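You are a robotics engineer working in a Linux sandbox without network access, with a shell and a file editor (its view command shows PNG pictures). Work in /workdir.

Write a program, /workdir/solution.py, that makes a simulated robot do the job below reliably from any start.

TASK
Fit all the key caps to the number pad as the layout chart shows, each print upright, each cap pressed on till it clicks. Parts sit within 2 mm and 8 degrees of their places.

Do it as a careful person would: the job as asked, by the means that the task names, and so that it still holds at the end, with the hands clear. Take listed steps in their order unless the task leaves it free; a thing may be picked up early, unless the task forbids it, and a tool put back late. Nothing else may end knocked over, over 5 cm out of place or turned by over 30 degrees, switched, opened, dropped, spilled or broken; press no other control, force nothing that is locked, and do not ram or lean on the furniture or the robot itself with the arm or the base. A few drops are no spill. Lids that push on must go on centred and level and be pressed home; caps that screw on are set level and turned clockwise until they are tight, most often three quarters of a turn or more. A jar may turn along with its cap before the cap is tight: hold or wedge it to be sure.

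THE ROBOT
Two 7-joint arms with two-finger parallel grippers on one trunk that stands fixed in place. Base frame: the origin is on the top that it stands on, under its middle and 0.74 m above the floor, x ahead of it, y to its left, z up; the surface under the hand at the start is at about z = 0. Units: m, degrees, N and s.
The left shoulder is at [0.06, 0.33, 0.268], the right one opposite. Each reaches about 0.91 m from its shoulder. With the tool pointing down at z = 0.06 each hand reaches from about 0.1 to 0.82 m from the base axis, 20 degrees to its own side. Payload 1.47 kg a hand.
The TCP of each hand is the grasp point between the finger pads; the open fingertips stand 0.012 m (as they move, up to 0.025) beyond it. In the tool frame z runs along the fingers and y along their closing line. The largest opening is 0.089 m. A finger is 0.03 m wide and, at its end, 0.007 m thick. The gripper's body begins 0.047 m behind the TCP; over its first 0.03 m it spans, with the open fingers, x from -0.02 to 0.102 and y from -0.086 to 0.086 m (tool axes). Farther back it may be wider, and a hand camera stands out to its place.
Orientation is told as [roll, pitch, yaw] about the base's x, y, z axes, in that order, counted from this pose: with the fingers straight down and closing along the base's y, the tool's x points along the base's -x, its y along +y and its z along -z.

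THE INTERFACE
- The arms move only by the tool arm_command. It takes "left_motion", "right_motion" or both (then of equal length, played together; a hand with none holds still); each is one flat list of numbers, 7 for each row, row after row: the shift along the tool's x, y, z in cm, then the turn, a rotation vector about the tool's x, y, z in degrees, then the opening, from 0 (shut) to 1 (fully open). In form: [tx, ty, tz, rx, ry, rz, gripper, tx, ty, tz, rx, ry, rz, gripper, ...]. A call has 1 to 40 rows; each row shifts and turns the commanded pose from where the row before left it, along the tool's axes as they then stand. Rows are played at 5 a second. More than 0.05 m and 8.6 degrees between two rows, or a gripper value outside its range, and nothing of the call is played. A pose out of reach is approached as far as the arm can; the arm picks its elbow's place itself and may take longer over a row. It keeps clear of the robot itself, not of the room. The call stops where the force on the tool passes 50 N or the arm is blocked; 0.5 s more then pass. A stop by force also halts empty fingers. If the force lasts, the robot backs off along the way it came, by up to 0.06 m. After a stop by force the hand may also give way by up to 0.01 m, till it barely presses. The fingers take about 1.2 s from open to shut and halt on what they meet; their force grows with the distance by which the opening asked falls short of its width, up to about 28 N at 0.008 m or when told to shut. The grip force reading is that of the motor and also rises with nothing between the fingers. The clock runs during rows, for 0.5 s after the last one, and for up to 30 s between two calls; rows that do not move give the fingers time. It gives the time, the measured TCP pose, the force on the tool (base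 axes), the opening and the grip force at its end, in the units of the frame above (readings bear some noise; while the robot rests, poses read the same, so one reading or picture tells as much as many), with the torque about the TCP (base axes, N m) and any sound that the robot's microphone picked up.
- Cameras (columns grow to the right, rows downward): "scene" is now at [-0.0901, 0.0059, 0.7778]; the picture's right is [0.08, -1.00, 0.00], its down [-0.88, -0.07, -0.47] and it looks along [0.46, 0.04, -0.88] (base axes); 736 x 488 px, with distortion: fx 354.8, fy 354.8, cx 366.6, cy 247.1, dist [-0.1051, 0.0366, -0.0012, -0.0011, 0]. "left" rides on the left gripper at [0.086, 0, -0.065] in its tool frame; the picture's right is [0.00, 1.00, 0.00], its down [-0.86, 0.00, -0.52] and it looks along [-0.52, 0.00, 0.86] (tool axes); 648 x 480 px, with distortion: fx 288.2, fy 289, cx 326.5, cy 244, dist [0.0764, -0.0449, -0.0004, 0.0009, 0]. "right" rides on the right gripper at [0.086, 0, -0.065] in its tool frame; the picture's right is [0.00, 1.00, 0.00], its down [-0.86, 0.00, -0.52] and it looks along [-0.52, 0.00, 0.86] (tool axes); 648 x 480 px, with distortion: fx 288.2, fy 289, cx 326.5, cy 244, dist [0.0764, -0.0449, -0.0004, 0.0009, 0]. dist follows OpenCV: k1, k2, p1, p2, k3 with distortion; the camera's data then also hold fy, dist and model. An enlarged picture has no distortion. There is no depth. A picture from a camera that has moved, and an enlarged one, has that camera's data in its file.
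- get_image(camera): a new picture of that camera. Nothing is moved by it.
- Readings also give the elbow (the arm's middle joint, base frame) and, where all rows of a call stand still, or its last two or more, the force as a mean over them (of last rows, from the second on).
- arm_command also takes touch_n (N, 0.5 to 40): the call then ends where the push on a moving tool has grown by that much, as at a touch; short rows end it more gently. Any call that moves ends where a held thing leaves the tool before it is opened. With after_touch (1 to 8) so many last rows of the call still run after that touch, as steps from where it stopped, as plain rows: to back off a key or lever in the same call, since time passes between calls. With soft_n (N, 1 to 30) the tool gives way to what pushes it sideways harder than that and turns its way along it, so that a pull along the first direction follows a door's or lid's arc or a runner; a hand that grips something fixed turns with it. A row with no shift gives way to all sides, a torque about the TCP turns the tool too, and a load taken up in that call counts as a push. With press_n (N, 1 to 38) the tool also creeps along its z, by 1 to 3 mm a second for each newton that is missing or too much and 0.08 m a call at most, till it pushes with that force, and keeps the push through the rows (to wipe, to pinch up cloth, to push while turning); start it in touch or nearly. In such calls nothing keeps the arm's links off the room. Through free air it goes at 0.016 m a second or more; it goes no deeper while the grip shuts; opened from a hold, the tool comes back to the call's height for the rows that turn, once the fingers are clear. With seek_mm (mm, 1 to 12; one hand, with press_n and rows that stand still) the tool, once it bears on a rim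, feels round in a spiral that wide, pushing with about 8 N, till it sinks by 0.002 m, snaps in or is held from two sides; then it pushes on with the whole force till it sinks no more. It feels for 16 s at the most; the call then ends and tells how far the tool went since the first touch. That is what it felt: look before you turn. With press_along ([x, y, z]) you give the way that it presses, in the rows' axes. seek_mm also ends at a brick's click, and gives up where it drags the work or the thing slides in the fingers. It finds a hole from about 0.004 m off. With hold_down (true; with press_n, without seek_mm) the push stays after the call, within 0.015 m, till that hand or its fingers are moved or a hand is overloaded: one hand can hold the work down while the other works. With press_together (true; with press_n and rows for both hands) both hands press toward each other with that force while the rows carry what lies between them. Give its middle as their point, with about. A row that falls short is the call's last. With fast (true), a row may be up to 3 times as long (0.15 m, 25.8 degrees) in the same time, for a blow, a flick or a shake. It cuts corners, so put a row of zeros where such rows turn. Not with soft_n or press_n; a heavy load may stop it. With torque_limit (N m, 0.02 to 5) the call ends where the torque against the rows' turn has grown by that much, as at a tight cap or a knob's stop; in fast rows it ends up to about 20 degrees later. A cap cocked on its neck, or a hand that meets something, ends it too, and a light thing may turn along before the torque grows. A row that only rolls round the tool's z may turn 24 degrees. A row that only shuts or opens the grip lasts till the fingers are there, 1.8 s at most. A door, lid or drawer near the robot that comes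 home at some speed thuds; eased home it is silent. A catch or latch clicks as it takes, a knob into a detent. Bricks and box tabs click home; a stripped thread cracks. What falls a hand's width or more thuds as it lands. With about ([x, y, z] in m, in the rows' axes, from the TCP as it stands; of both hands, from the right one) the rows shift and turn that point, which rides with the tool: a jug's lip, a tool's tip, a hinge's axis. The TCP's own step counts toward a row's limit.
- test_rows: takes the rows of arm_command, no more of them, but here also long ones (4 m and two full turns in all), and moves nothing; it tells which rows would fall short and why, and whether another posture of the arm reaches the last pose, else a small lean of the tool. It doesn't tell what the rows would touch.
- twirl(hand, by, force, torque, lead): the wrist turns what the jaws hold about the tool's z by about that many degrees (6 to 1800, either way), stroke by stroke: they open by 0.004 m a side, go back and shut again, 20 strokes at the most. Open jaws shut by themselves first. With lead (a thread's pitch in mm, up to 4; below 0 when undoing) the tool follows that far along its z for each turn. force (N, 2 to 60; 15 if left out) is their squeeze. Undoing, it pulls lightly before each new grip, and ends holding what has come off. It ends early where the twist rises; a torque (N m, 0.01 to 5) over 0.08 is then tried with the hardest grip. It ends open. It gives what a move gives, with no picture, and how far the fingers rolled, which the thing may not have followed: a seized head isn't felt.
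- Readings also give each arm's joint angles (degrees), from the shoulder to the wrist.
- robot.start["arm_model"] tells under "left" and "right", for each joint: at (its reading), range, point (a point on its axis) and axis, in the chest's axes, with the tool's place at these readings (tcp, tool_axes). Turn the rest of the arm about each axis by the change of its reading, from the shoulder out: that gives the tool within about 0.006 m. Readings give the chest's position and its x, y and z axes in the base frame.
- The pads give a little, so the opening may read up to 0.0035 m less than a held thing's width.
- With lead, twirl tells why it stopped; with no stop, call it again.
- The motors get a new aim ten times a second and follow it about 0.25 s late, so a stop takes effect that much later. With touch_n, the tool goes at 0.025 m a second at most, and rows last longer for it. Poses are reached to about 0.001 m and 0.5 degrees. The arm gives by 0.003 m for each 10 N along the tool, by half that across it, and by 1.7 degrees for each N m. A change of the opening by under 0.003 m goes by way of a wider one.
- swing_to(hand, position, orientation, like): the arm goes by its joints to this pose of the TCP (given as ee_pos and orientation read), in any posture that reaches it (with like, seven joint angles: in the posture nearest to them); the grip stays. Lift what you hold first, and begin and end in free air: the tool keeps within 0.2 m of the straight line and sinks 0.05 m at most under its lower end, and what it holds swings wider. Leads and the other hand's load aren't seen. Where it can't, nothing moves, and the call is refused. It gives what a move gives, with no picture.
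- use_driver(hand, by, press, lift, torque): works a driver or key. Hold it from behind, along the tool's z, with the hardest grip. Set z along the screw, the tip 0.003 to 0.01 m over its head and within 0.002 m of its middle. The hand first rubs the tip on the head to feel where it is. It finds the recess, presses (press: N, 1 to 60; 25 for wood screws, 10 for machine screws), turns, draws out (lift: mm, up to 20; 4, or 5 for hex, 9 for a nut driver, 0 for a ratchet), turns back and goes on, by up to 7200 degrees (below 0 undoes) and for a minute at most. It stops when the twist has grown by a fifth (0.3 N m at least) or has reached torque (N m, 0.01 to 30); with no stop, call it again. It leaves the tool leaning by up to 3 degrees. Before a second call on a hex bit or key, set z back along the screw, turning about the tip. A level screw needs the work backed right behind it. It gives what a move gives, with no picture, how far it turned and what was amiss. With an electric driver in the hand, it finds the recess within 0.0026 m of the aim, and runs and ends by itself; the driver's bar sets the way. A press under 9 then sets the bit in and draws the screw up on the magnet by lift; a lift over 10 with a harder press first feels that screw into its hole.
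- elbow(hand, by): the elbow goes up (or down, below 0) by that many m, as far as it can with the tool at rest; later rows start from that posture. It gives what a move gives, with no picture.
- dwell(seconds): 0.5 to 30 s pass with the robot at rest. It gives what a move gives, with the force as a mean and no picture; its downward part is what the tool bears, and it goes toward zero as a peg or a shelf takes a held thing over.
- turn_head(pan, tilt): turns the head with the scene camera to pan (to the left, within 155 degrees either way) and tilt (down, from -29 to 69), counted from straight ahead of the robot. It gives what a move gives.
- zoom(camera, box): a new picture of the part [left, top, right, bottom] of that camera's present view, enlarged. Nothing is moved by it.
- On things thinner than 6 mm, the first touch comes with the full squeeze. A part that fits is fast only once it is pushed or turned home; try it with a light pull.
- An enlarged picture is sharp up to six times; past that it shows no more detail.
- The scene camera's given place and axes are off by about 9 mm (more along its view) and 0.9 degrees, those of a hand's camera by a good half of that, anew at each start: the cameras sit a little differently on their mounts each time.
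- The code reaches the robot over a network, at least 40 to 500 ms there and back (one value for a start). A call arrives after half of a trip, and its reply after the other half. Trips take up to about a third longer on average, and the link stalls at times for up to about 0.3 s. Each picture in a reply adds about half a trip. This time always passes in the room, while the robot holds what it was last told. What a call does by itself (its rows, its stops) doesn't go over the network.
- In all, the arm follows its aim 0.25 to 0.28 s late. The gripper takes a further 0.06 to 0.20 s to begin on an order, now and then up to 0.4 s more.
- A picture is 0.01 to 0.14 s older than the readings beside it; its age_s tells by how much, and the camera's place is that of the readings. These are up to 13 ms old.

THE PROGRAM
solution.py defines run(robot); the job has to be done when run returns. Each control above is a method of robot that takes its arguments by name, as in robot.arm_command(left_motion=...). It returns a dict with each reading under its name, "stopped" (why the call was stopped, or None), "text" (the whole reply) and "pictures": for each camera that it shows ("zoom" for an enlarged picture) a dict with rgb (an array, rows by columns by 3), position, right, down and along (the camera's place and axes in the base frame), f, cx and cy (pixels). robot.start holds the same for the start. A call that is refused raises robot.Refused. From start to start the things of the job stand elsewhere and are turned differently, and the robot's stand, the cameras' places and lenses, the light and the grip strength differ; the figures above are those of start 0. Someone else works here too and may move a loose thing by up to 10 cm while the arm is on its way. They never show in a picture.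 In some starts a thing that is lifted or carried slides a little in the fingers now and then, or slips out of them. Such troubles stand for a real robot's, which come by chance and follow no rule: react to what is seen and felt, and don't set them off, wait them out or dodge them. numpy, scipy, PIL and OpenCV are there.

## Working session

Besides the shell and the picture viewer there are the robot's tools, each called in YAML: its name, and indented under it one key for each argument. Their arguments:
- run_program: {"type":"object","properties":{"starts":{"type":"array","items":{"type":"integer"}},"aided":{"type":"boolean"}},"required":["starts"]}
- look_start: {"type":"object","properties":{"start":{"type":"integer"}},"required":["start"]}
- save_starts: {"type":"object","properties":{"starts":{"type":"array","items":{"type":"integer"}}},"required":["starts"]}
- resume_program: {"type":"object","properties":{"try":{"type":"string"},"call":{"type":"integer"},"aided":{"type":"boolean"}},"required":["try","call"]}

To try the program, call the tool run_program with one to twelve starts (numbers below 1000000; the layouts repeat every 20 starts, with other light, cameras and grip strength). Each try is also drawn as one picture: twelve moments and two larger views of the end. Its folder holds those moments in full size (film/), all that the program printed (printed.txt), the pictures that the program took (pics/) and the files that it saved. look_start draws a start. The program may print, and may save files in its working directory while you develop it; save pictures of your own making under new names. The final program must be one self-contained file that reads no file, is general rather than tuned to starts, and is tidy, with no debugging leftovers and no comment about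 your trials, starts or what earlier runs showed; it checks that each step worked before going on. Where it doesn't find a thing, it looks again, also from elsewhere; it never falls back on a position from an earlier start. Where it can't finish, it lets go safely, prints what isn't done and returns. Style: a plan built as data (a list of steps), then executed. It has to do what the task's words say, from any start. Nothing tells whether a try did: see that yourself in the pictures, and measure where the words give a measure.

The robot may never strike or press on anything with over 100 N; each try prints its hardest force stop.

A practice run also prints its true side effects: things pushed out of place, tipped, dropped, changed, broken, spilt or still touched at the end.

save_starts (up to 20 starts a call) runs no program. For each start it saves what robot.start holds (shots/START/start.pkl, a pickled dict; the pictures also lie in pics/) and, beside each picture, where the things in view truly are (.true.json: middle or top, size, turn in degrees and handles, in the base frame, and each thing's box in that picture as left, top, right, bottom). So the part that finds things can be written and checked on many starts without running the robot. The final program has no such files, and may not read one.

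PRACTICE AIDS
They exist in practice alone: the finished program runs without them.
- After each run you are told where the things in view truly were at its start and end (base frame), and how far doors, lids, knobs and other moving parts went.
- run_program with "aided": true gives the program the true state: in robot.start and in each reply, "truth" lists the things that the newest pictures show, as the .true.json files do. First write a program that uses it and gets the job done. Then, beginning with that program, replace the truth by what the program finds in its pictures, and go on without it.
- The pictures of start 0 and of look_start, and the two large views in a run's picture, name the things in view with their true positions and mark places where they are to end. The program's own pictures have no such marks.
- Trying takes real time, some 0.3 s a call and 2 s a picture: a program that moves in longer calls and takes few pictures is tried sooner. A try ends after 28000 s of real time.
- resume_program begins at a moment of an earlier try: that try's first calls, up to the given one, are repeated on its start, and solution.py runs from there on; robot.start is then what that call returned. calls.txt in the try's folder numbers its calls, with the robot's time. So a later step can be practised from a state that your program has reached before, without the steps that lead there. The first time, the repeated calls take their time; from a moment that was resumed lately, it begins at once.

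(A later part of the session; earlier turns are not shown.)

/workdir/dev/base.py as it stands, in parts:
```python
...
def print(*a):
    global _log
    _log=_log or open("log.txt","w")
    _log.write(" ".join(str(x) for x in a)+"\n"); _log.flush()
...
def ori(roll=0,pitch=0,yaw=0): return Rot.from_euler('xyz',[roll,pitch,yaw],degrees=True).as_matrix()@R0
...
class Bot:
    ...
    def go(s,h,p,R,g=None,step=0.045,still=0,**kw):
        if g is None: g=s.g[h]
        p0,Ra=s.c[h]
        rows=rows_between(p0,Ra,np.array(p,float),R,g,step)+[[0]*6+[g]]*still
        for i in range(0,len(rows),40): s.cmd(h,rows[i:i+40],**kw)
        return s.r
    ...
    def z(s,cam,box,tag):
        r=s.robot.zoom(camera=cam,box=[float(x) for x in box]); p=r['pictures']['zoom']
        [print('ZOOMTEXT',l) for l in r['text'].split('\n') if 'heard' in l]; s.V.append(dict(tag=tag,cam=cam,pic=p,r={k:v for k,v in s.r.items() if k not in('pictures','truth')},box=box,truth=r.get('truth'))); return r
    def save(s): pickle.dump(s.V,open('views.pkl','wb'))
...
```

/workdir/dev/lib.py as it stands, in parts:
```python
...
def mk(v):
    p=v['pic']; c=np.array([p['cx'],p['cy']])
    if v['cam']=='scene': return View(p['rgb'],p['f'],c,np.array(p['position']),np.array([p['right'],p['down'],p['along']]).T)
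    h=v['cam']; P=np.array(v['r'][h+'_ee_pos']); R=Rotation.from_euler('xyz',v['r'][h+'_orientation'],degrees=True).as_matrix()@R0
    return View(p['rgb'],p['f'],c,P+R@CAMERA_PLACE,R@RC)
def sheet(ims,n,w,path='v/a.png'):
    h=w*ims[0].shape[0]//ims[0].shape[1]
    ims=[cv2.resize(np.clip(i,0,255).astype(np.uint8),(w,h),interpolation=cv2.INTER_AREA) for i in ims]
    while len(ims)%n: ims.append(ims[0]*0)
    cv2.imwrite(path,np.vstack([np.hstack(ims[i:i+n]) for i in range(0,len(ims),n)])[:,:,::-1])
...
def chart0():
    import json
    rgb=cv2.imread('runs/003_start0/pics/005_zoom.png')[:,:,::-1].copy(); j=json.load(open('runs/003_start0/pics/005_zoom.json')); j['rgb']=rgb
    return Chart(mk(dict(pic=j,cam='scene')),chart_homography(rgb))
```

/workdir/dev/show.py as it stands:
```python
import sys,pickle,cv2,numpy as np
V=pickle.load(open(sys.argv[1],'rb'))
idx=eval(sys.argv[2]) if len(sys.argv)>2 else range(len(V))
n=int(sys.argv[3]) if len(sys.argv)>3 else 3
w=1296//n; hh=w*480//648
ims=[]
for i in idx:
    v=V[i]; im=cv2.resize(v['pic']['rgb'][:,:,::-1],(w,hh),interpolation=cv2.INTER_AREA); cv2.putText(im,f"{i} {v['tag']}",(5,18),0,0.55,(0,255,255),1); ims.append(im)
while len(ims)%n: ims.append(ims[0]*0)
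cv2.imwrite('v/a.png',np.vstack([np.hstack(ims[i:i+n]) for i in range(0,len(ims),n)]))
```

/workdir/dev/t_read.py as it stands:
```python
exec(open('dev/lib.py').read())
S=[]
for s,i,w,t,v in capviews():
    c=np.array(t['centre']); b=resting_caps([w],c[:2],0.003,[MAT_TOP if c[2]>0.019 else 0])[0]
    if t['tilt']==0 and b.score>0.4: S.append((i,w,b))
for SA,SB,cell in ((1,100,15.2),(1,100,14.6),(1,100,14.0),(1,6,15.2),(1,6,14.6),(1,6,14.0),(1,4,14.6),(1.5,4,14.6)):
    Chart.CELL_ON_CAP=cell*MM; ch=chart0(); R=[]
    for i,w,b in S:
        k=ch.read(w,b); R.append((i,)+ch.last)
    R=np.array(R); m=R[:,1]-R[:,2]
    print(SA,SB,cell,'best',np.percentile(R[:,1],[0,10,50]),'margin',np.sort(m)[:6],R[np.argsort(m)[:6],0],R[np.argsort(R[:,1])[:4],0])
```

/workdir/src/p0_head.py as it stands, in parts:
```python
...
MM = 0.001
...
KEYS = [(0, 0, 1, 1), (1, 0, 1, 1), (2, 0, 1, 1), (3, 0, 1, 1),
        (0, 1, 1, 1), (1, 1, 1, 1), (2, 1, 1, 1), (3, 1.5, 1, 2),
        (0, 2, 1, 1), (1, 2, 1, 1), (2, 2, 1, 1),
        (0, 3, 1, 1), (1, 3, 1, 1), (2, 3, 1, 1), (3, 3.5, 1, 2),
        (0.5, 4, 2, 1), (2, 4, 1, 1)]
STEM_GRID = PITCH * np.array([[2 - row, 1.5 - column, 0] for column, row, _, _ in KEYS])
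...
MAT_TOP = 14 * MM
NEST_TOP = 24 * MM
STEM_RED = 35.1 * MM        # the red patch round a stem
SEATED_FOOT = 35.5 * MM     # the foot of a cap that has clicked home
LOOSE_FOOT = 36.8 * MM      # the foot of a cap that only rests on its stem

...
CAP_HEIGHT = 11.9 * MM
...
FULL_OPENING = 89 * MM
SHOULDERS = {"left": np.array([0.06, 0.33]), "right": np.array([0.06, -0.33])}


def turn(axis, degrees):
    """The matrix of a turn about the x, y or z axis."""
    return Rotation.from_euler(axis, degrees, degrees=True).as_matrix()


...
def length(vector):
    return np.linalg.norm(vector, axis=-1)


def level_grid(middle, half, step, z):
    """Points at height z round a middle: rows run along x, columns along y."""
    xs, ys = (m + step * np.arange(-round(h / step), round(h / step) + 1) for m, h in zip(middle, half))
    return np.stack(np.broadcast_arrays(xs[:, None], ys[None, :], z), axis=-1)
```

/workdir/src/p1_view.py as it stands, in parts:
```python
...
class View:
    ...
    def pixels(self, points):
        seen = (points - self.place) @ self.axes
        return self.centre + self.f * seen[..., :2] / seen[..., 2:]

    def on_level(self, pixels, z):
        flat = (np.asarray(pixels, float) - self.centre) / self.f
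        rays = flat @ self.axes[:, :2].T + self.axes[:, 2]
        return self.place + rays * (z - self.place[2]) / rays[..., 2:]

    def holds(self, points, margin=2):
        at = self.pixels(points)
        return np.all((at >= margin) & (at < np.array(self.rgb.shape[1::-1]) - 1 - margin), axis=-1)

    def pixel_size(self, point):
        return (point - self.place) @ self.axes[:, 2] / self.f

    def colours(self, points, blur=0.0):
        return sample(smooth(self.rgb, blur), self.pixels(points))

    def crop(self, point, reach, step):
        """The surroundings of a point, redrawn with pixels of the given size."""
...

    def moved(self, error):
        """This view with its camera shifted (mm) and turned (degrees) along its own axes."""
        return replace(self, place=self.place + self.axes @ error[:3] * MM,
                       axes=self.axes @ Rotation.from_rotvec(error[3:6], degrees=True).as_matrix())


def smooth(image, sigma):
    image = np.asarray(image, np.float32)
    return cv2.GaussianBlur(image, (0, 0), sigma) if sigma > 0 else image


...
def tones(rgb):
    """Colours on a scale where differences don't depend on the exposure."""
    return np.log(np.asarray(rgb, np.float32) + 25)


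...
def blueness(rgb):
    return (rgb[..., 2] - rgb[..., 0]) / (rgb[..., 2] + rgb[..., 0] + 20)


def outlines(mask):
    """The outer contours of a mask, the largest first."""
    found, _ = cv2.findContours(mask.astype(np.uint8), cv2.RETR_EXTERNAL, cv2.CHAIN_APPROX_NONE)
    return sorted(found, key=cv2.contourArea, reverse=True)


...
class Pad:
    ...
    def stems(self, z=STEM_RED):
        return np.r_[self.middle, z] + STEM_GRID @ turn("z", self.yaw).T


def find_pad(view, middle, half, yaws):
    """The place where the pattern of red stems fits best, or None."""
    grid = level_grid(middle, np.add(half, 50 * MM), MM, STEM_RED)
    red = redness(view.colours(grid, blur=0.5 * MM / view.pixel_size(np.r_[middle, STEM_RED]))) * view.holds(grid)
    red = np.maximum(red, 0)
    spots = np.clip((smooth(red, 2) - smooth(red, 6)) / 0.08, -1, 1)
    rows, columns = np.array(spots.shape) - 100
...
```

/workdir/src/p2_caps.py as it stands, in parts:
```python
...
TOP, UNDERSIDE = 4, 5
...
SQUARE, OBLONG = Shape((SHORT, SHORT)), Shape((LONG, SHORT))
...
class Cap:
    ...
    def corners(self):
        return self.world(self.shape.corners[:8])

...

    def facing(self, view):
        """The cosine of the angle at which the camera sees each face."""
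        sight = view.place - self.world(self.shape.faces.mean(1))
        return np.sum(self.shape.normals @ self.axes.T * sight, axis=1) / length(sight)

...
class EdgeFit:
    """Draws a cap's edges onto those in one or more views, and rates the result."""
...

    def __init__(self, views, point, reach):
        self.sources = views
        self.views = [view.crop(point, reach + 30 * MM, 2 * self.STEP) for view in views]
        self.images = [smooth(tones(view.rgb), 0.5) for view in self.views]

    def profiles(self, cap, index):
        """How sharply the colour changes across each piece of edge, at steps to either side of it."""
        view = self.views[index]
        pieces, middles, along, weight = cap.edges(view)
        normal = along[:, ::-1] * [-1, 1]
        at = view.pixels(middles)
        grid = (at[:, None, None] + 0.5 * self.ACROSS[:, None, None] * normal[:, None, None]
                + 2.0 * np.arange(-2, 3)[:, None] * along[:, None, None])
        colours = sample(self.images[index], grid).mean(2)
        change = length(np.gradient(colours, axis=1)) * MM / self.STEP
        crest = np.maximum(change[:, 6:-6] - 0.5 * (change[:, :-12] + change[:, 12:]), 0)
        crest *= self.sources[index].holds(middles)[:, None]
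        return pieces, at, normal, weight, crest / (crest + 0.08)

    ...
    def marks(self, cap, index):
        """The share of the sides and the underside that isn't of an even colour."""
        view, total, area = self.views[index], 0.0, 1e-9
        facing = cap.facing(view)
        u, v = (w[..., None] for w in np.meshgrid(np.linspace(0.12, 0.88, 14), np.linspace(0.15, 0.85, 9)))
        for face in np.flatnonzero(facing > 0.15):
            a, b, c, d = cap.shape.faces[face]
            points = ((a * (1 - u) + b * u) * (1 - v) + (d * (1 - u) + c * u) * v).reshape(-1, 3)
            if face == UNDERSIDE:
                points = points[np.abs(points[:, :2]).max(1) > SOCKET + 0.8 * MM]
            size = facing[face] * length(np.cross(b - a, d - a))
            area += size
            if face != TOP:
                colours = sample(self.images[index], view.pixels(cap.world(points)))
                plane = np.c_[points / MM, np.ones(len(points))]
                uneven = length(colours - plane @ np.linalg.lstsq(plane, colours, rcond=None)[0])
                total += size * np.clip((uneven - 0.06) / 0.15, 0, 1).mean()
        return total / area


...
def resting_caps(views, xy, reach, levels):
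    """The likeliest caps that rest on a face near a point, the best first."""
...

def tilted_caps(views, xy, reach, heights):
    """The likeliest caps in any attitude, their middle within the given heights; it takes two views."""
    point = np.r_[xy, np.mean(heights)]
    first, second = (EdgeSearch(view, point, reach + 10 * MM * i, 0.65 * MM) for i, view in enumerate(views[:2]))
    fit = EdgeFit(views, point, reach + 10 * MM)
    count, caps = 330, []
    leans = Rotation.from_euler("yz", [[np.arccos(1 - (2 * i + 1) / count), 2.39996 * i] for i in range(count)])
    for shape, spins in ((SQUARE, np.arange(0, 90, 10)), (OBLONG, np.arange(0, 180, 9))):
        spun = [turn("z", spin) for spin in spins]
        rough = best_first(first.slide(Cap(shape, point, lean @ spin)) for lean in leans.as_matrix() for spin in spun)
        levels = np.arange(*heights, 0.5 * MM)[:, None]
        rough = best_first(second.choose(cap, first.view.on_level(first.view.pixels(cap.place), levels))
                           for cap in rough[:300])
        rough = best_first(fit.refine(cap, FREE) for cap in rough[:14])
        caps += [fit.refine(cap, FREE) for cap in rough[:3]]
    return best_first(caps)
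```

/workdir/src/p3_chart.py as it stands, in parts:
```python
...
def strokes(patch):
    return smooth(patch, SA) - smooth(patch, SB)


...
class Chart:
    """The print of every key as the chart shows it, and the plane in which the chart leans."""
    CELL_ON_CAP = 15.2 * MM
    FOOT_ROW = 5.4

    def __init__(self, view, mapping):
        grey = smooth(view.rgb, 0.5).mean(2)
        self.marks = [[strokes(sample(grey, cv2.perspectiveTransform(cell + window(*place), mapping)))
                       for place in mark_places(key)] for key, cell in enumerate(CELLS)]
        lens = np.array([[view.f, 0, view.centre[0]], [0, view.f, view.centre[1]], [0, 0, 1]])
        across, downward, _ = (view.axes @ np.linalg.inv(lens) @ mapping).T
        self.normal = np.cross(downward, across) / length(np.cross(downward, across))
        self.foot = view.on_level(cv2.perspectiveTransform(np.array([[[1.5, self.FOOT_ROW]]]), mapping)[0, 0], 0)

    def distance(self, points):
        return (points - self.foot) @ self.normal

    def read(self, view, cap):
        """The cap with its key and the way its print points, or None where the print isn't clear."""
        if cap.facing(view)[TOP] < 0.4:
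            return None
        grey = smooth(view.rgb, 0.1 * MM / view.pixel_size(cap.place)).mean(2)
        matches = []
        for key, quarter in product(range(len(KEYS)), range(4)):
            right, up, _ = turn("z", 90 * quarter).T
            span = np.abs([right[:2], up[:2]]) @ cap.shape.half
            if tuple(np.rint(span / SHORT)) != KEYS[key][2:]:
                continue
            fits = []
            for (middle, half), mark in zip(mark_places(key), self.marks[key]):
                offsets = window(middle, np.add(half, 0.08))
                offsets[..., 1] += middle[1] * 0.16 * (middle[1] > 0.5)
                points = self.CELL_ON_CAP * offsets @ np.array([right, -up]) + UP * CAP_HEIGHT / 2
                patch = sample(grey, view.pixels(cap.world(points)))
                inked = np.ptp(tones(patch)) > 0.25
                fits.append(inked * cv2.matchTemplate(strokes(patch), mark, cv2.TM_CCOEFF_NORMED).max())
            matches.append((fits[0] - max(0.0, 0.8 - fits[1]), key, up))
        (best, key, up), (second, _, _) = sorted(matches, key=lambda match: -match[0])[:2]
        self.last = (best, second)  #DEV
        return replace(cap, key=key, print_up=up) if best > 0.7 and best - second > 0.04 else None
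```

```bash
cd /workdir && sed -i 's/smooth(patch, SA) - smooth(patch, SB)/smooth(patch, 1) - smooth(patch, 8)/; s/CELL_ON_CAP = 15.2/CELL_ON_CAP = 14.4/; s/np.add(half, 0.08))/np.add(half, (0.08, 0.06 + 0.05 * KEYS[key][3])))/' src/p3_chart.py && sed -i 's/^for SA,SB,cell in .*/for SA,SB,cell in ((1,8,14.4),):/' dev/t_read.py && python dev/t_read.py
cat > src/p4_table.py <<'E'


# ---------------------------------------------------------------- the mat and what lies about

@dataclass
class Block:
    """An upright box on the table."""
    middle: np.ndarray
    half: np.ndarray
    yaw: float
    top: float

    def local(self, points):
        return (points[..., :2] - self.middle) @ turn("z", self.yaw)[:2, :2]

    def world(self, offsets, z):
        flat = self.middle + offsets @ turn("z", self.yaw)[:2, :2].T
        return np.concatenate([flat, np.full(flat.shape[:-1] + (1,), z)], axis=-1)

    def outside(self, points):
        """How far points lie outside the outline, seen from above; below 0 inside."""
        return (np.abs(self.local(points)) - self.half).max(-1)

    def distance(self, points):
        return np.maximum(self.outside(points), points[..., 2] - self.top)


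def find_mat(view, pad):
    """The blue mat round the pad, or None."""
    grid = level_grid(pad.middle, (0.3, 0.5), MM, MAT_TOP)
    blue = blueness(view.colours(grid)) * view.holds(grid)
    typical = np.median(blue[length(grid[..., :2] - pad.middle) < 0.14])
    found = outlines(cv2.morphologyEx((blue > 0.6 * typical).astype(np.uint8), cv2.MORPH_OPEN, np.ones((9, 9))))
    if typical < 0.1 or not found:
        return None
    (j, i), (wide, deep), angle = cv2.minAreaRect(found[0])
    yaw = (45 - angle) % 90 - 45
    half = np.array([deep, wide] if round((yaw + angle) / 90) % 2 == 0 else [wide, deep]) * MM / 2
    return Block(grid[0, 0, :2] + MM * np.array([i, j]), half, yaw, MAT_TOP)


def mat_as_seen(view, mat, near):
    """The mat with its sides near a point moved to where a close view shows them."""
    steps = np.arange(-10, 10.1, 0.2) * MM
    for axis in (0, 1):
        spot = mat.local(near)
        side = np.sign(spot[axis])
        offsets = np.zeros((41, len(steps), 2))
        offsets[..., axis] = side * (mat.half[axis] + steps)
        offsets[..., 1 - axis] = spot[1 - axis] + np.linspace(-0.05, 0.05, 41)[:, None]
        points = mat.world(offsets, MAT_TOP)
        usable = view.holds(points).all(1) & (np.abs(offsets[:, 0, 1 - axis]) < mat.half[1 - axis] - 5 * MM)
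        if usable.sum() < 8:
            continue
        blue = smooth(view.colours(points[usable], blur=1) @ np.float32([-1, 0, 1]), 1)
        fall = np.median(blue[:, :-4] - blue[:, 4:], axis=0)
        if fall.max() > 0.3 * np.median(blue[:, :10]) > 3:
            shift = steps[fall.argmax() + 2] / 2 * np.eye(2)[axis]
            mat = replace(mat, middle=mat.world(side * shift, 0)[:2], half=mat.half + shift)
    return mat


def spots(view, mat, nest, middle, half):
    """Where something of a cap's size stands out from the mat or the table: (x, y, how plainly)."""
    grid = level_grid(middle, np.add(half, 20 * MM), MM, MAT_TOP)
    rgb = view.colours(grid, blur=0.4 * MM / view.pixel_size(np.r_[middle, 0]))
    shades = smooth(tones(rgb), 0.7)
    edge = mat.outside(grid)
    flank = mat.outside(view.on_level(view.pixels(grid), 0)) < 2.5 * MM
    clear = view.holds(grid) & (nest.outside(grid) > 2 * MM)
    clear &= nest.outside(view.on_level(view.pixels(grid), NEST_TOP)) > 2 * MM
    odd = np.zeros(edge.shape, np.float32)
    for ground in (clear & (edge < -2 * MM), clear & (edge > 3 * MM) & ~flank):
        if ground.sum() < 200:
            continue
        filled = np.where(ground[..., None], shades, np.median(shades[ground], axis=0))
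        usual = cv2.medianBlur(np.clip((filled - 3.2) * 100, 0, 255).astype(np.uint8), 51) / 100 + 3.2
        change = shades - usual
        lighter = change.mean(2)
        tint = length(change - lighter[..., None])
        odd[ground] = np.maximum(tint / 0.045, np.maximum(lighter / 0.15, -lighter / 0.4))[ground]
    blobs = cv2.morphologyEx((odd > 1).astype(np.uint8), cv2.MORPH_OPEN, np.ones((4, 4)))
    weight = smooth(np.minimum(odd, 2) * cv2.dilate(blobs, np.ones((3, 3))), 7) / 2
    peaks = (weight == cv2.dilate(weight, np.ones((21, 21)))) & (weight > 0.1)
    peaks &= np.all(np.abs(grid[..., :2] - middle) <= half, axis=-1)
    return np.c_[grid[peaks][:, :2], weight[peaks]]
E
cat > dev/t_spots.py <<'E'
exec(open('dev/lib.py').read())
C=pickle.load(open('dev/cal.pkl','rb')); ims=[]
for d in sorted(C):
    V=pickle.load(open(d+'/views.pkl','rb')); e=C[d]['scene']; pad=Pad(*C[d]['pad']); T=np.array([t['centre'] for t in V[0]['T']])
    al=mk(V[0]).moved(e); mat=find_mat(al,pad); nest=Block(pad.middle+[-0.004,0],np.array([0.072,0.056]),pad.yaw,NEST_TOP)
    print(d[-3:],(mat.middle-pad.middle)*1000,mat.half*1000,round(mat.yaw,2))
    if d[-3:]=='104':
        w=mk([v for v in V if v['tag']=='scenepad'][0]).moved(e)
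        tops=[w.colours(level_grid(pad.middle,(.085,.07),0.00025,z))[::-1,::-1].copy() for z in (0.024,0.035)]
        for im in tops:
            for k in range(0,681,40): cv2.line(im,(0,k+20),(15,k+20),(255,255,0)); cv2.line(im,(k,0),(k,15),(255,255,0))
        sheet(tops,2,500,'v/a1.png')
    t0=time.time(); S=[]
    tiles=[v for v in V if v['tag']=='tile']
    for v,(x,y) in zip(tiles,product((0.195,0.425),(-0.3,0,0.3))):
        w=mk(v).moved(e)
        for s in spots(w,mat,nest,np.array([x,y]),np.array([0.115,0.15])):
            b=resting_caps([w],s[:2],0.012,[0,MAT_TOP] if abs(mat.outside(s))<0.02 else [MAT_TOP if mat.outside(s)<0 else 0])[0]
            S.append(np.r_[s,b.score,b.place[:2]])
    S=np.array(S); D=length(S[:,None,:2]-T[:,:2]); hit=D.min(0)<0.015
    print('   n',len(S),'t %.1f'%(time.time()-t0),'missed',T[~hit],'weak',np.sort(S[D.argmin(0),3])[:4],'false',np.sort(S[D.min(1)>0.015,3])[::-1][:5],'err',np.sort(length(S[D.argmin(0),4:6]-T[:,:2]))[-4:]*1000)
    im=al.rgb.copy()
    for s in S: cv2.circle(im,tuple(al.pixels(np.r_[s[:2],0.014]).astype(int)),12,(0,255,0) if s[3]>0.45 else (255,0,0),2)
    ims.append(im)
sheet(ims[:9],3,480)
E
python dev/t_spots.py
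```

```text
1 8 14.4 best [0.84 0.94 0.99] margin [0.12 0.13 0.13 0.13 0.13 0.13] [13. 13.  5.  5. 13. 10.] [0. 0. 0. 0.]
100 [-0.4   1.68] [163.19 328.81] 0.6
   n 27 t 4.9 missed [[0.31 0.34 0.01]] weak [0.68 0.7  0.71 0.72] false [0.82 0.77 0.54 0.54 0.5 ] err [5.98 6.3  7.16 7.24]
104 [-0.78  0.23] [162.99 327.19] -0.37
   n 24 t 4.3 missed [] weak [0.6  0.62 0.68 0.69] false [0.75 0.48 0.45 0.39 0.36] err [ 2.54  2.56  2.9  12.77]
107 [-0.5 -0. ] [163.5 328. ] 0.0
   n 27 t 5.2 missed [] weak [0.44 0.66 0.68 0.73] false [0.68 0.51 0.49 0.49 0.49] err [ 0.8   8.39 11.87 12.46]
110 [-0.85 -0.2 ] [163.75 328.23] 0.45
   n 23 t 4.6 missed [[ 0.38 -0.4   0.01]] weak [0.52 0.53 0.55 0.56] false [0.49 0.39 0.38 0.38 0.29] err [ 2.82  2.95 10.6  39.6 ]
112 [-0.43  0.25] [163.2  328.06] 0.12
   n 36 t 7.2 missed [] weak [0.6  0.77 0.77 0.79] false [0.7  0.55 0.55 0.5  0.5 ] err [ 0.85  3.85  9.84 11.49]
113 [-0.41  0.56] [163.24 327.75] 0.12
   n 26 t 5.7 missed [] weak [0.67 0.75 0.77 0.78] false [0.8  0.5  0.5  0.45 0.43] err [ 5.33 10.62 11.08 12.87]
114 [-0.5  0.5] [163.5 327.5] 0.0
   n 25 t 4.5 missed [] weak [0.76 0.78 0.78 0.81] false [0.83 0.51 0.46 0.45 0.44] err [ 0.85  5.71 10.72 11.71]
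116 [-0.42  0.4 ] [163.19 327.7 ] 0.17
   n 36 t 6.5 missed [[ 0.31 -0.05  0.02]] weak [0.67 0.7  0.74 0.75] false [0.67 0.49 0.49 0.47 0.46] err [ 4.54  8.54 10.02 68.69]
118 [-0.43  0.4 ] [163.53 328.37] 0.27
   n 28 t 4.8 missed [] weak [0.65 0.65 0.69 0.76] false [0.86 0.73 0.48 0.43 0.42] err [ 1.46  1.47  9.59 10.85]
119 [-0.43  0.47] [163.26 327.72] 0.3
   n 29 t 5.5 missed [] weak [0.71 0.74 0.74 0.75] false [0.82 0.53 0.47 0.45 0.45] err [ 2.41  7.29 11.11 11.15]
```

View /workdir/v/a.png

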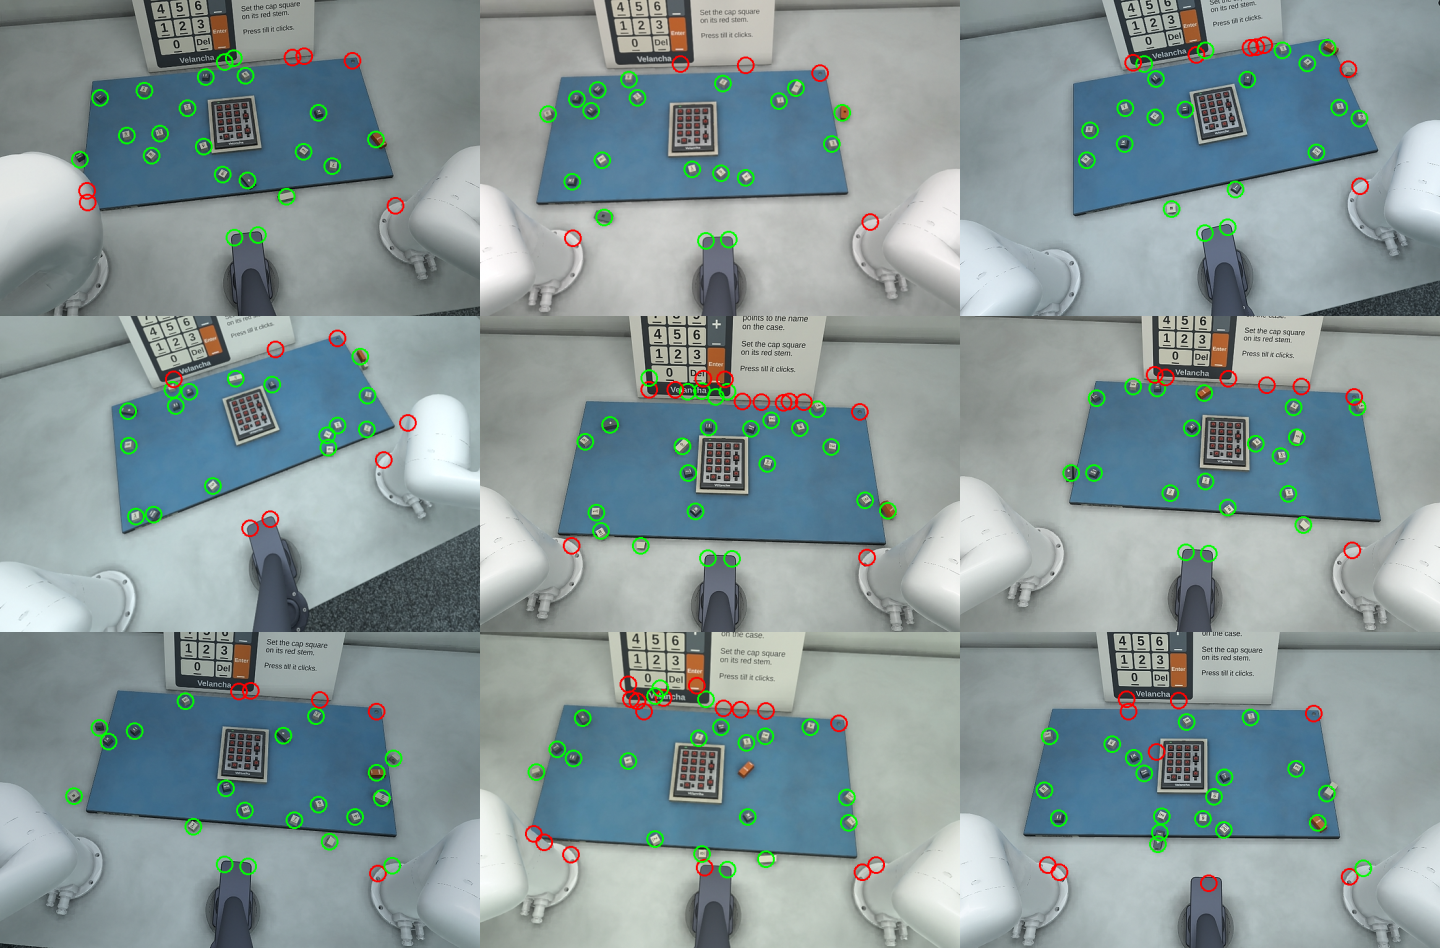

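View /workdir/v/a1.png

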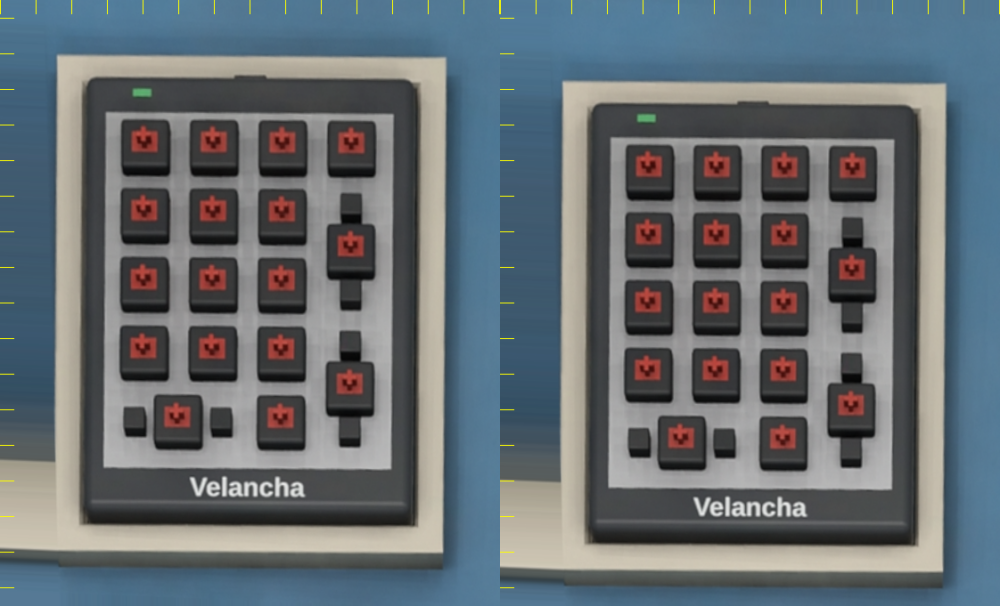

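```bash
cd /workdir && df -h . | tail -1 && du -sh runs && cat > dev/probe_swing.py <<'E'
def run(robot):
    b=Bot(robot)
    for h,sg in (('right',-1),('left',1)):
        print('start',b.r[h+'_ee_pos'],b.r[h+'_orientation'],b.r[h+'_joint angles'])
        p=np.array([0.30,sg*0.44,0.30]); az=np.degrees(np.arctan2(p[1]-sg*0.33,p[0]-0.06)); yaw=sg*120
        r=robot.swing_to(hand=h,position=list(p),orientation=[0,0,yaw],like=[-sg*az,-20,0,90,0,90,sg*(yaw-az)-180])
        print(r['time'],r[h+'_ee_pos'],r[h+'_orientation'],r[h+'_joint angles'],r['stopped']); b.r=r; b.c[h]=(p,ori(0,0,yaw))
    print(r['text'])
    r=robot.turn_head(pan=0,tilt=58); print(r['time'],list(r['pictures']),r['head pan, tilt'])
    b.z('scene',[0,0,736,488],'all')
    from itertools import product
    for h,sg in (('right',-1),):
        b.go(h,[0.33,sg*0.19,0.12],ori(0,0,sg*120)); print(b.r[h+'_joint angles'])
        for x,y in ((0.33,0.19),(0.40,0.15),(0.26,0.15)):
          for yaw in range(0,360,45):
            p0,Ra=b.c[h]; out=[]
            R1=ori(0,0,sg*yaw); R2=R1@Rot.from_euler('y',60,degrees=True).as_matrix(); P=np.array([x,sg*y,0.12])
            rows=[list(Ra.T@(P-p0)*100)+[0,0,0,0.2],[0,0,0,0,0,-sg*(yaw-120),0.2],[0,0,0,0,60,0,0.2],list(R2.T@np.array([0,0,-8.]))+[0,0,0,0.2]]
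            t=robot.test_rows(**{h+'_motion':[float(v) for r in rows for v in r]}); print(x,y,yaw,t['text'][:230].replace('\n',' | '))
    print(list(t))
    b.save()
E
cat dev/base.py dev/probe_swing.py > solution.py
```

```text
/dev/vda        252G  2.1G   80G   3% /
602M	runs
```

run_program:
  starts: [100]

```text
start 100: the program ran to its end; ended at 15 s after 29 calls; force stops 0; side effects: none; picture: runs/010_start100/film.png
truly, at the start (base frame, m): key cap middle [0.31, 0.343, 0.006], turned -60.0 degrees; key cap middle [0.452, 0.304, 0.02], turned -134.0 degrees; key cap middle [0.351, -0.198, 0.02], turned -80.0 degrees; key cap middle [0.485, 0.055, 0.02], turned 170.0 degrees; key cap middle [0.216, -0.202, 0.02], turned 74.0 degrees; key cap middle [0.286, 0.184, 0.02], turned -43.0 degrees; key cap middle [0.224, 0.034, 0.02], turned 55.0 degrees; key cap middle [0.204, -0.017, 0.02], turned 121.0 degrees; key cap middle [0.295, 0.071, 0.02], turned 104.0 degrees; key cap middle [0.343, 0.239, 0.02], turned -81.0 degrees; key cap middle [0.477, -0.041, 0.02], turned -62.0 degrees; key cap middle [0.461, 0.202, 0.02], turned -111.0 degrees; key cap middle [0.399, 0.102, 0.02], turned -81.0 degrees; key cap middle [0.257, -0.145, 0.02], turned -46.0 degrees; key cap middle [0.265, -0.318, 0.02], turned -67.0 degrees; key cap middle [0.163, -0.093, 0.008], turned 96.0 degrees
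truly, at the end (base frame, m): key cap middle [0.31, 0.343, 0.006], turned -60.0 degrees; key cap middle [0.452, 0.304, 0.02], turned -134.0 degrees; key cap middle [0.351, -0.198, 0.02], turned -80.0 degrees; key cap middle [0.485, 0.055, 0.02], turned 170.0 degrees; key cap middle [0.216, -0.202, 0.02], turned 74.0 degrees; key cap middle [0.286, 0.184, 0.02], turned -43.0 degrees; key cap middle [0.224, 0.034, 0.02], turned 55.0 degrees; key cap middle [0.204, -0.017, 0.02], turned 121.0 degrees; key cap middle [0.295, 0.071, 0.02], turned 104.0 degrees; key cap middle [0.343, 0.239, 0.02], turned -81.0 degrees; key cap middle [0.477, -0.041, 0.02], turned -62.0 degrees; key cap middle [0.461, 0.202, 0.02], turned -111.0 degrees; key cap middle [0.399, 0.102, 0.02], turned -81.0 degrees; key cap middle [0.257, -0.145, 0.02], turned -46.0 degrees; key cap middle [0.265, -0.318, 0.02], turned -67.0 degrees; key cap middle [0.163, -0.093, 0.008], turned 96.0 degrees
```

```bash
cd /workdir && cut -c1-260 runs/010_start100/log.txt; python dev/show.py runs/010_start100/views.pkl "[0]" 2
```

```text
start [0.4609, -0.0404, 0.3599] [0.0, 0.0, 0.0] [27.0, 3.7, 9.3, 91.0, -0.6, 85.4, -143.7]
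2.5 [0.2997, -0.4403, 0.2997] [0.0, -0.1, -120.0] [24.7, -54.0, -31.5, 139.6, -25.1, 90.0, -55.1] None
start [0.4028, 0.3505, 0.2841] [0.0, 0.0, 0.0] [-56.6, -37.4, 41.1, 131.6, 24.0, 79.4, 153.4]
7.5 [0.3, 0.4406, 0.3001] [-0.1, 0.1, 120.1] [24.5, -54.0, -31.4, 139.6, -24.9, 89.8, -55.2] None
time: 7.5
left_ee_pos: [0.3, 0.4406, 0.3001]
left_orientation: [-0.1, 0.1, 120.1]
left_ft_force: [-0.6, 0.6, 0.0]
left_wrist_torque: [0.0, -0.02, -0.02]
left_gripper_width: 0.0885
left_finger_force: 0.0
left_joint angles: [24.5, -54.0, -31.4, 139.6, -24.9, 89.8, -55.2]
left_elbow: [-0.1199, 0.4421, 0.4763]
right_ee_pos: [0.2999, -0.4402, 0.2999]
right_orientation: [0.0, -0.1, -119.9]
right_ft_force: [1.5, -0.5, 0.1]
right_wrist_torque: [0.01, 0.0, 0.0]
right_gripper_width: 0.0889
right_finger_force: 0.0
right_joint angles: [24.7, -53.9, -31.5, 139.5, -25.1, 90.0, -55.2]
right_elbow: [-0.1199, -0.4444, 0.475]
chest position: [0.0, -0.0, 0.2682]
chest axes: [[1.0, 0.0, 0.0], [0.0, 1.0, 0.0], [0.0, 0.0, 1.0]]
head pan, tilt: [-6.7, 62.4]
8.7 [] [-0.1, 58.1]
r 11.0 [ 331.7 -189.8  118.3] e [ 1.7  0.2 -1.7] [0.0, -0.4, -119.9] F [0.2, 0.3, 0.0] w 0.0889 0.0 
[43.9, -23.0, -17.3, 158.1, -9.8, 44.7, -25.1]
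0.33 0.19 0 every row is in reach
0.33 0.19 45 every row is in reach
0.33 0.19 90 every row is in reach
0.33 0.19 135 every row is in reach
0.33 0.19 180 every row is in reach
0.33 0.19 225 every row is in reach
0.33 0.19 270 every row is in reach
0.33 0.19 315 every row is in reach
0.4 0.15 0 every row is in reach
0.4 0.15 45 every row is in reach
0.4 0.15 90 every row is in reach
0.4 0.15 135 every row is in reach
0.4 0.15 180 every row is in reach
0.4 0.15 225 every row is in reach
0.4 0.15 270 every row is in reach
0.4 0.15 315 every row is in reach
0.26 0.15 0 every row is in reach
0.26 0.15 45 every row is in reach
0.26 0.15 90 every row is in reach
0.26 0.15 135 right hand would fall short: row 3, 4 (row 3: joint 4 at its end (1 is at the shoulder); short by 0.001 m and 37.0 degrees; no clear posture reaches the last pose from here; it does with the tool turned by [11.0, 11.0, 26.0] degre
0.26 0.15 180 every row is in reach
0.26 0.15 225 every row is in reach
0.26 0.15 270 every row is in reach
0.26 0.15 315 every row is in reach
['stopped', 'text', 'every row is in reach', 'pictures']
```

View /workdir/v/a.png

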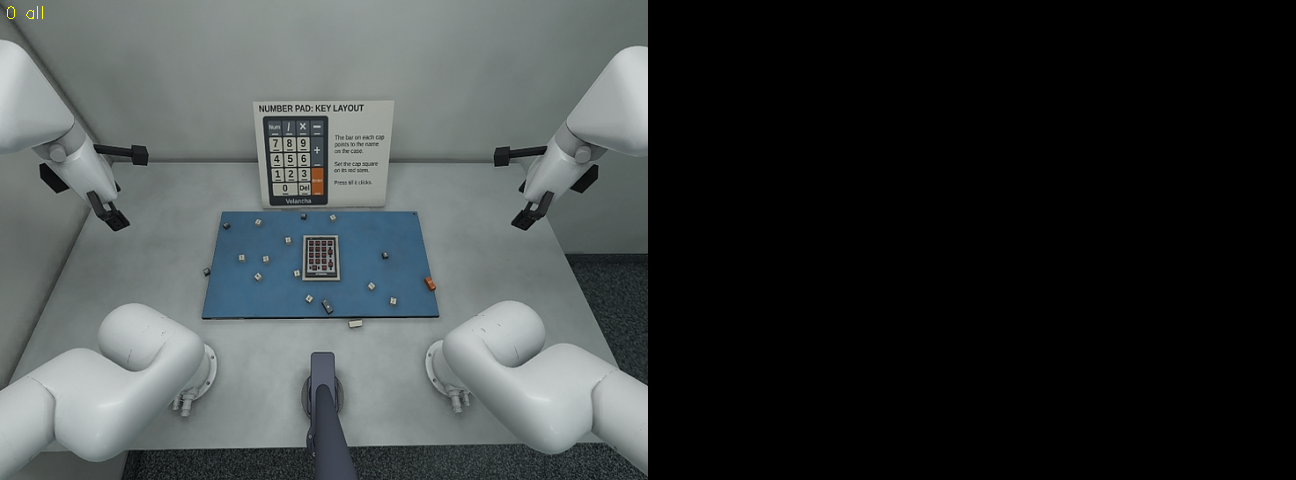

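```bash
cd /workdir && python - <<'E'
s=open('src/p2_caps.py').read()
s=s.replace('''    def facing(self, view):
''','''    def seen_from(self, place, axes):
        """This cap in the frame with the given place and axes."""
        return replace(self, place=(self.place - place) @ axes, axes=axes.T @ self.axes)

    def distance(self, points):
        """How far points lie outside the cap, at the least; below 0 inside."""
        offsets = np.sum(self.shape.normals * self.shape.faces[:, 0], axis=1)
        return ((points - self.place) @ self.axes @ self.shape.normals.T - offsets).max(-1)

    def silhouette(self, mask, pixels_of):
        cv2.fillConvexPoly(mask, cv2.convexHull(np.rint(pixels_of(self.corners())).astype(np.int32)), 1)

    def facing(self, view):
''')
s=s.replace('''    def __init__(self, views, point, reach):
        self.sources = views
        self.views = [view.crop(point, reach + 30 * MM, 2 * self.STEP) for view in views]
        self.images = [smooth(tones(view.rgb), 0.5) for view in self.views]
''','''    def __init__(self, views, point, reach, others=()):
        self.sources, self.others = views, others
        self.views = [view.crop(point, reach + 30 * MM, 2 * self.STEP) for view in views]
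        self.images = [smooth(tones(view.rgb), 0.5) for view in self.views]
        self.nearby = [other for other in others if length(other.place - point) < reach + 45 * MM]

    def in_sight(self, points, view):
        """Which points aren't hidden by the other caps."""
        sight = view.place - points
        rays = points[:, None] + (sight / length(sight)[:, None])[:, None] * np.arange(2, 20, 2)[:, None] * MM
        return np.all([np.ones(len(points))] + [other.distance(rays).min(1) > 0.3 * MM for other in self.nearby], 0)
''').replace("self.sources, self.others = views, others","self.sources = views")
s=s.replace('''        normal = along[:, ::-1] * [-1, 1]
''','''        weight = weight * self.in_sight(middles, view) + 1e-6
        normal = along[:, ::-1] * [-1, 1]
''')
s=s.replace('''            if face != TOP:
''','''            points = points[self.in_sight(cap.world(points), view)]
            if face != TOP and len(points) > 10:
''')
s=s.replace('def tilted_caps(views, xy, reach, heights):','def tilted_caps(views, xy, reach, heights, others=()):').replace('fit = EdgeFit(views, point, reach + 10 * MM)','fit = EdgeFit(views, point, reach + 10 * MM, others)')
open('src/p2_caps.py','w').write(s)

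s=open('src/p1_view.py').read()
s=s.replace('''    def moved(self, error):''','''    def seen_from(self, place, axes):
        return replace(self, place=(self.place - place) @ axes, axes=axes.T @ self.axes)

    def moved(self, error):''')
s=s.replace('''        return np.r_[self.middle, z] + STEM_GRID @ turn("z", self.yaw).T
''','''        return np.r_[self.middle, z] + STEM_GRID @ turn("z", self.yaw).T

    def cap(self, key, foot=SEATED_FOOT):
        """The cap of a key as it sits on its stem."""
        _, _, wide, tall = KEYS[key]
        axes = turn("z", self.yaw if tall == 2 else self.yaw - 90)
        return Cap(SQUARE if wide == tall else OBLONG, self.stems(foot + CAP_HEIGHT / 2)[key], axes,
                   key=key, print_up=turn("z", self.yaw)[:, 0] @ axes)
''')
open('src/p1_view.py','w').write(s)

s=open('src/p3_chart.py').read()
s=s.replace('''    FOOT_ROW = 5.4
''','''    FOOT = np.array([[-1.6, 5.4], [8.8, 5.4]])
''')
s=s.replace('''        self.foot = view.on_level(cv2.perspectiveTransform(np.array([[[1.5, self.FOOT_ROW]]]), mapping)[0, 0], 0)
''','''        self.foot = view.on_level(cv2.perspectiveTransform(self.FOOT[None], mapping)[0], 0)
''').replace('''        return (points - self.foot) @ self.normal
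''','''        return (points - self.foot[0]) @ self.normal

    def covers(self, points):
        """Which points of the table are under or behind the chart."""
        span = self.foot[1] - self.foot[0]
        share = (points - self.foot[0]) @ span / (span @ span)
        return (self.distance(points) < 4 * MM) & (np.abs(share - 0.5) < 0.6)
''')
open('src/p3_chart.py','w').write(s)

s=open('src/p4_table.py').read()
s=s[:s.index('def spots(')]+'''@dataclass
class Table:
    """The things that stay in place while the caps are fitted."""
    pad: Pad
    mat: Block
    chart: Chart

    def pad_blocks(self):
        """The nest, the case and the field of stems."""
        sizes = [((69.5, 54.5), NEST_TOP), ((61, 46.5), CASE_TOP), ((45, 35.5), STEM_TOP)]
        return [Block(self.pad.middle, np.array(half) * MM, self.pad.yaw, top) for half, top in sizes]

    def on_pad(self, point):
        return self.pad_blocks()[0].outside(point) < 0

    def levels(self, point):
        """The heights on which a cap seen near a point may rest."""
        edge = self.mat.outside(point)
        return [0] * int(edge > -20 * MM) + [MAT_TOP] * int(edge < 20 * MM)

    def oddness(self, view, grid):
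        """How plainly each point of a grid differs from the bare mat or table; about 1 at a cap's outline."""
        shades = smooth(tones(view.colours(grid, blur=0.4 * MM / view.pixel_size(grid.mean((0, 1))))), 0.7)
        pixels = view.pixels(grid)
        low, nest = view.on_level(pixels, 0), self.pad_blocks()[0]
        clear = view.holds(grid) & (np.minimum(nest.outside(grid), nest.outside(view.on_level(pixels, NEST_TOP))) > 2 * MM)
        table = (self.mat.outside(grid) > 3 * MM) & (self.mat.outside(low) > 2.5 * MM) & ~self.chart.covers(low)
        table &= (low[..., 0] > POST_FOOT[0]) | (np.abs(low[..., 1]) > POST_FOOT[1])
        for shoulder in SHOULDERS.values():
            table &= length(low[..., :2] - shoulder) > ARM_FOOT
        odd = np.zeros(clear.shape, np.float32)
        for ground in (clear & (self.mat.outside(grid) < -2 * MM), clear & table):
            if ground.sum() < 200:
                continue
            filled = np.where(ground[..., None], shades, np.median(shades[ground], axis=0))
            change = shades - 3.2 - cv2.medianBlur(((filled - 3.2) * 100).astype(np.uint8), 51) / 100
            lighter = change.mean(2)
            tint = length(change - lighter[..., None])
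            odd[ground] = np.maximum(tint / 0.04, np.maximum(lighter / 0.15, -lighter / 0.4))[ground]
        return odd

    def loose_caps(self, view, middle, half, known=()):
        """Whatever looks like a cap in a stretch of the mat and the table, apart from the known ones."""
        grid = level_grid(middle, np.add(half, 25 * MM), MM, MAT_TOP)
        odd = self.oddness(view, grid)
        blobs = cv2.morphologyEx((odd > 1).astype(np.uint8), cv2.MORPH_OPEN, np.ones((4, 4)))
        weight = np.minimum(odd / 2, 1) * cv2.dilate(blobs, np.ones((3, 3)))
        wanted = np.all(np.abs(grid[..., :2] - middle) <= half, axis=-1)
        explained, caps = np.zeros_like(blobs), []

        def cells(points):
            return (view.on_level(view.pixels(points), MAT_TOP) - grid[0, 0])[:, 1::-1] / MM

        for cap in known:
            cap.silhouette(explained, cells)
        while True:
            rest = smooth(weight * (1 - cv2.dilate(explained, np.ones((7, 7)))), 6)
            peaks = rest * (rest == cv2.dilate(rest, np.ones((5, 5)))) * wanted
            i, j = np.unravel_index(peaks.argmax(), peaks.shape)
            if peaks[i, j] < 0.12 or len(caps) > 2 * len(KEYS):
                return caps
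            cap = resting_caps([view], grid[i, j, :2], 14 * MM, self.levels(grid[i, j]))[0]
            cap.silhouette(explained, cells)
            cv2.circle(explained, (int(j), int(i)), 7, 1, cv2.FILLED)
            caps.append(cap)
'''
open('src/p4_table.py','w').write(s)

s=open('src/p0_head.py').read()
s=s.replace('''NEST_TOP = 24 * MM
''','''NEST_TOP = 24 * MM
CASE_TOP = 33 * MM
STEM_TOP = 38.8 * MM
''').replace('''SHOULDERS = {"left": np.array([0.06, 0.33]), "right": np.array([0.06, -0.33])}
''','''
# The robot's feet on the table.
SHOULDERS = {"left": np.array([0.06, 0.33]), "right": np.array([0.06, -0.33])}
ARM_FOOT = 0.075
POST_FOOT = (0.085, 0.045)
''')
open('src/p0_head.py','w').write(s)
E
cat > dev/t_spots.py <<'E'
exec(open('dev/lib.py').read())
C=pickle.load(open('dev/cal.pkl','rb')); ims=[]
for d in sorted(C):
    V=pickle.load(open(d+'/views.pkl','rb')); e=C[d]['scene']; pad=Pad(*C[d]['pad']); T=np.array([t['centre'] for t in V[0]['T']])
    al=mk(V[0]).moved(e); mat=find_mat(al,pad); ch=chart0(); ch.foot=ch.foot+np.r_[pad.middle-[0.345,0],0]; tb=Table(pad,mat,ch)
    t0=time.time(); caps=[]
    tiles=[v for v in V if v['tag']=='tile']
    for v,(x,y) in zip(tiles,product((0.195,0.425),(-0.3,0,0.3))):
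        caps+=tb.loose_caps(mk(v).moved(e),np.array([x,y]),np.array([0.12,0.155]),caps)
    S=np.array([np.r_[c.place,c.score] for c in caps]); D=length(S[:,None,:2]-T[:,:2]); hit=D.min(0)<0.015
    print(d[-3:],'n',len(S),'t %.1f'%(time.time()-t0),'missed',T[~hit],'weak',np.sort(S[D.argmin(0),3])[:3],'false',np.sort(S[D.min(1)>0.015,3])[::-1][:5],'err',[(i,V[0]['T'][i]['tilt'],round(D.min(0)[i]*1000)) for i in np.flatnonzero(D.min(0)>0.003)])
print(ch.foot)
E
python dev/t_spots.py
```

```text
100 n 30 t 5.9 missed [] weak [0.68 0.7  0.71] false [0.77 0.52 0.5  0.46 0.45] err [(np.int64(0), 0, 7), (np.int64(1), 0, 7), (np.int64(3), 0, 5), (np.int64(5), 0, 5), (np.int64(6), 0, 4), (np.int64(7), 0, 3), (np.int64(8), 0, 4), (np.int64(9), 0, 6), (np.int64(10), 0, 5), (np.int64(11), 0, 6), (np.int64(12), 0, 5)]
104 n 28 t 5.4 missed [] weak [0.24 0.6  0.62] false [0.75 0.48 0.47 0.44 0.39] err [(np.int64(9), 0, 11)]
107 n 27 t 5.2 missed [] weak [0.46 0.66 0.68] false [0.68 0.52 0.52 0.52 0.51] err [(np.int64(4), 0, 12), (np.int64(14), 0, 12), (np.int64(15), 27, 7)]
110 n 28 t 5.6 missed [] weak [0.52 0.53 0.55] false [0.49 0.47 0.44 0.39 0.3 ] err [(np.int64(0), 0, 5), (np.int64(8), 97, 4), (np.int64(10), 0, 11)]
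112 n 24 t 4.6 missed [] weak [0.6  0.77 0.77] false [0.7  0.61 0.52 0.46 0.33] err [(np.int64(8), 0, 11), (np.int64(9), 0, 10), (np.int64(14), 27, 4)]
113 n 26 t 5.1 missed [] weak [0.45 0.67 0.75] false [0.8  0.54 0.5  0.49 0.41] err [(np.int64(1), 0, 11), (np.int64(5), 0, 4), (np.int64(8), 0, 13), (np.int64(10), 0, 11)]
114 n 27 t 5.5 missed [] weak [0.76 0.78 0.78] false [0.83 0.53 0.53 0.49 0.35] err [(np.int64(2), 0, 11), (np.int64(4), 0, 6)]
116 n 28 t 5.6 missed [] weak [0.67 0.69 0.7 ] false [0.67 0.49 0.48 0.47 0.37] err [(np.int64(1), 0, 10), (np.int64(4), 0, 9), (np.int64(12), 0, 5)]
118 n 29 t 5.5 missed [] weak [0.65 0.66 0.69] false [0.86 0.51 0.47 0.43 0.39] err [(np.int64(11), 0, 11), (np.int64(15), 0, 10)]
119 n 24 t 5.0 missed [] weak [0.71 0.74 0.74] false [0.82 0.53 0.5  0.5  0.38] err [(np.int64(11), 0, 7), (np.int64(13), 0, 11), (np.int64(14), 0, 11)]
[[ 0.51  0.15  0.  ]
 [ 0.53 -0.29  0.  ]]
```

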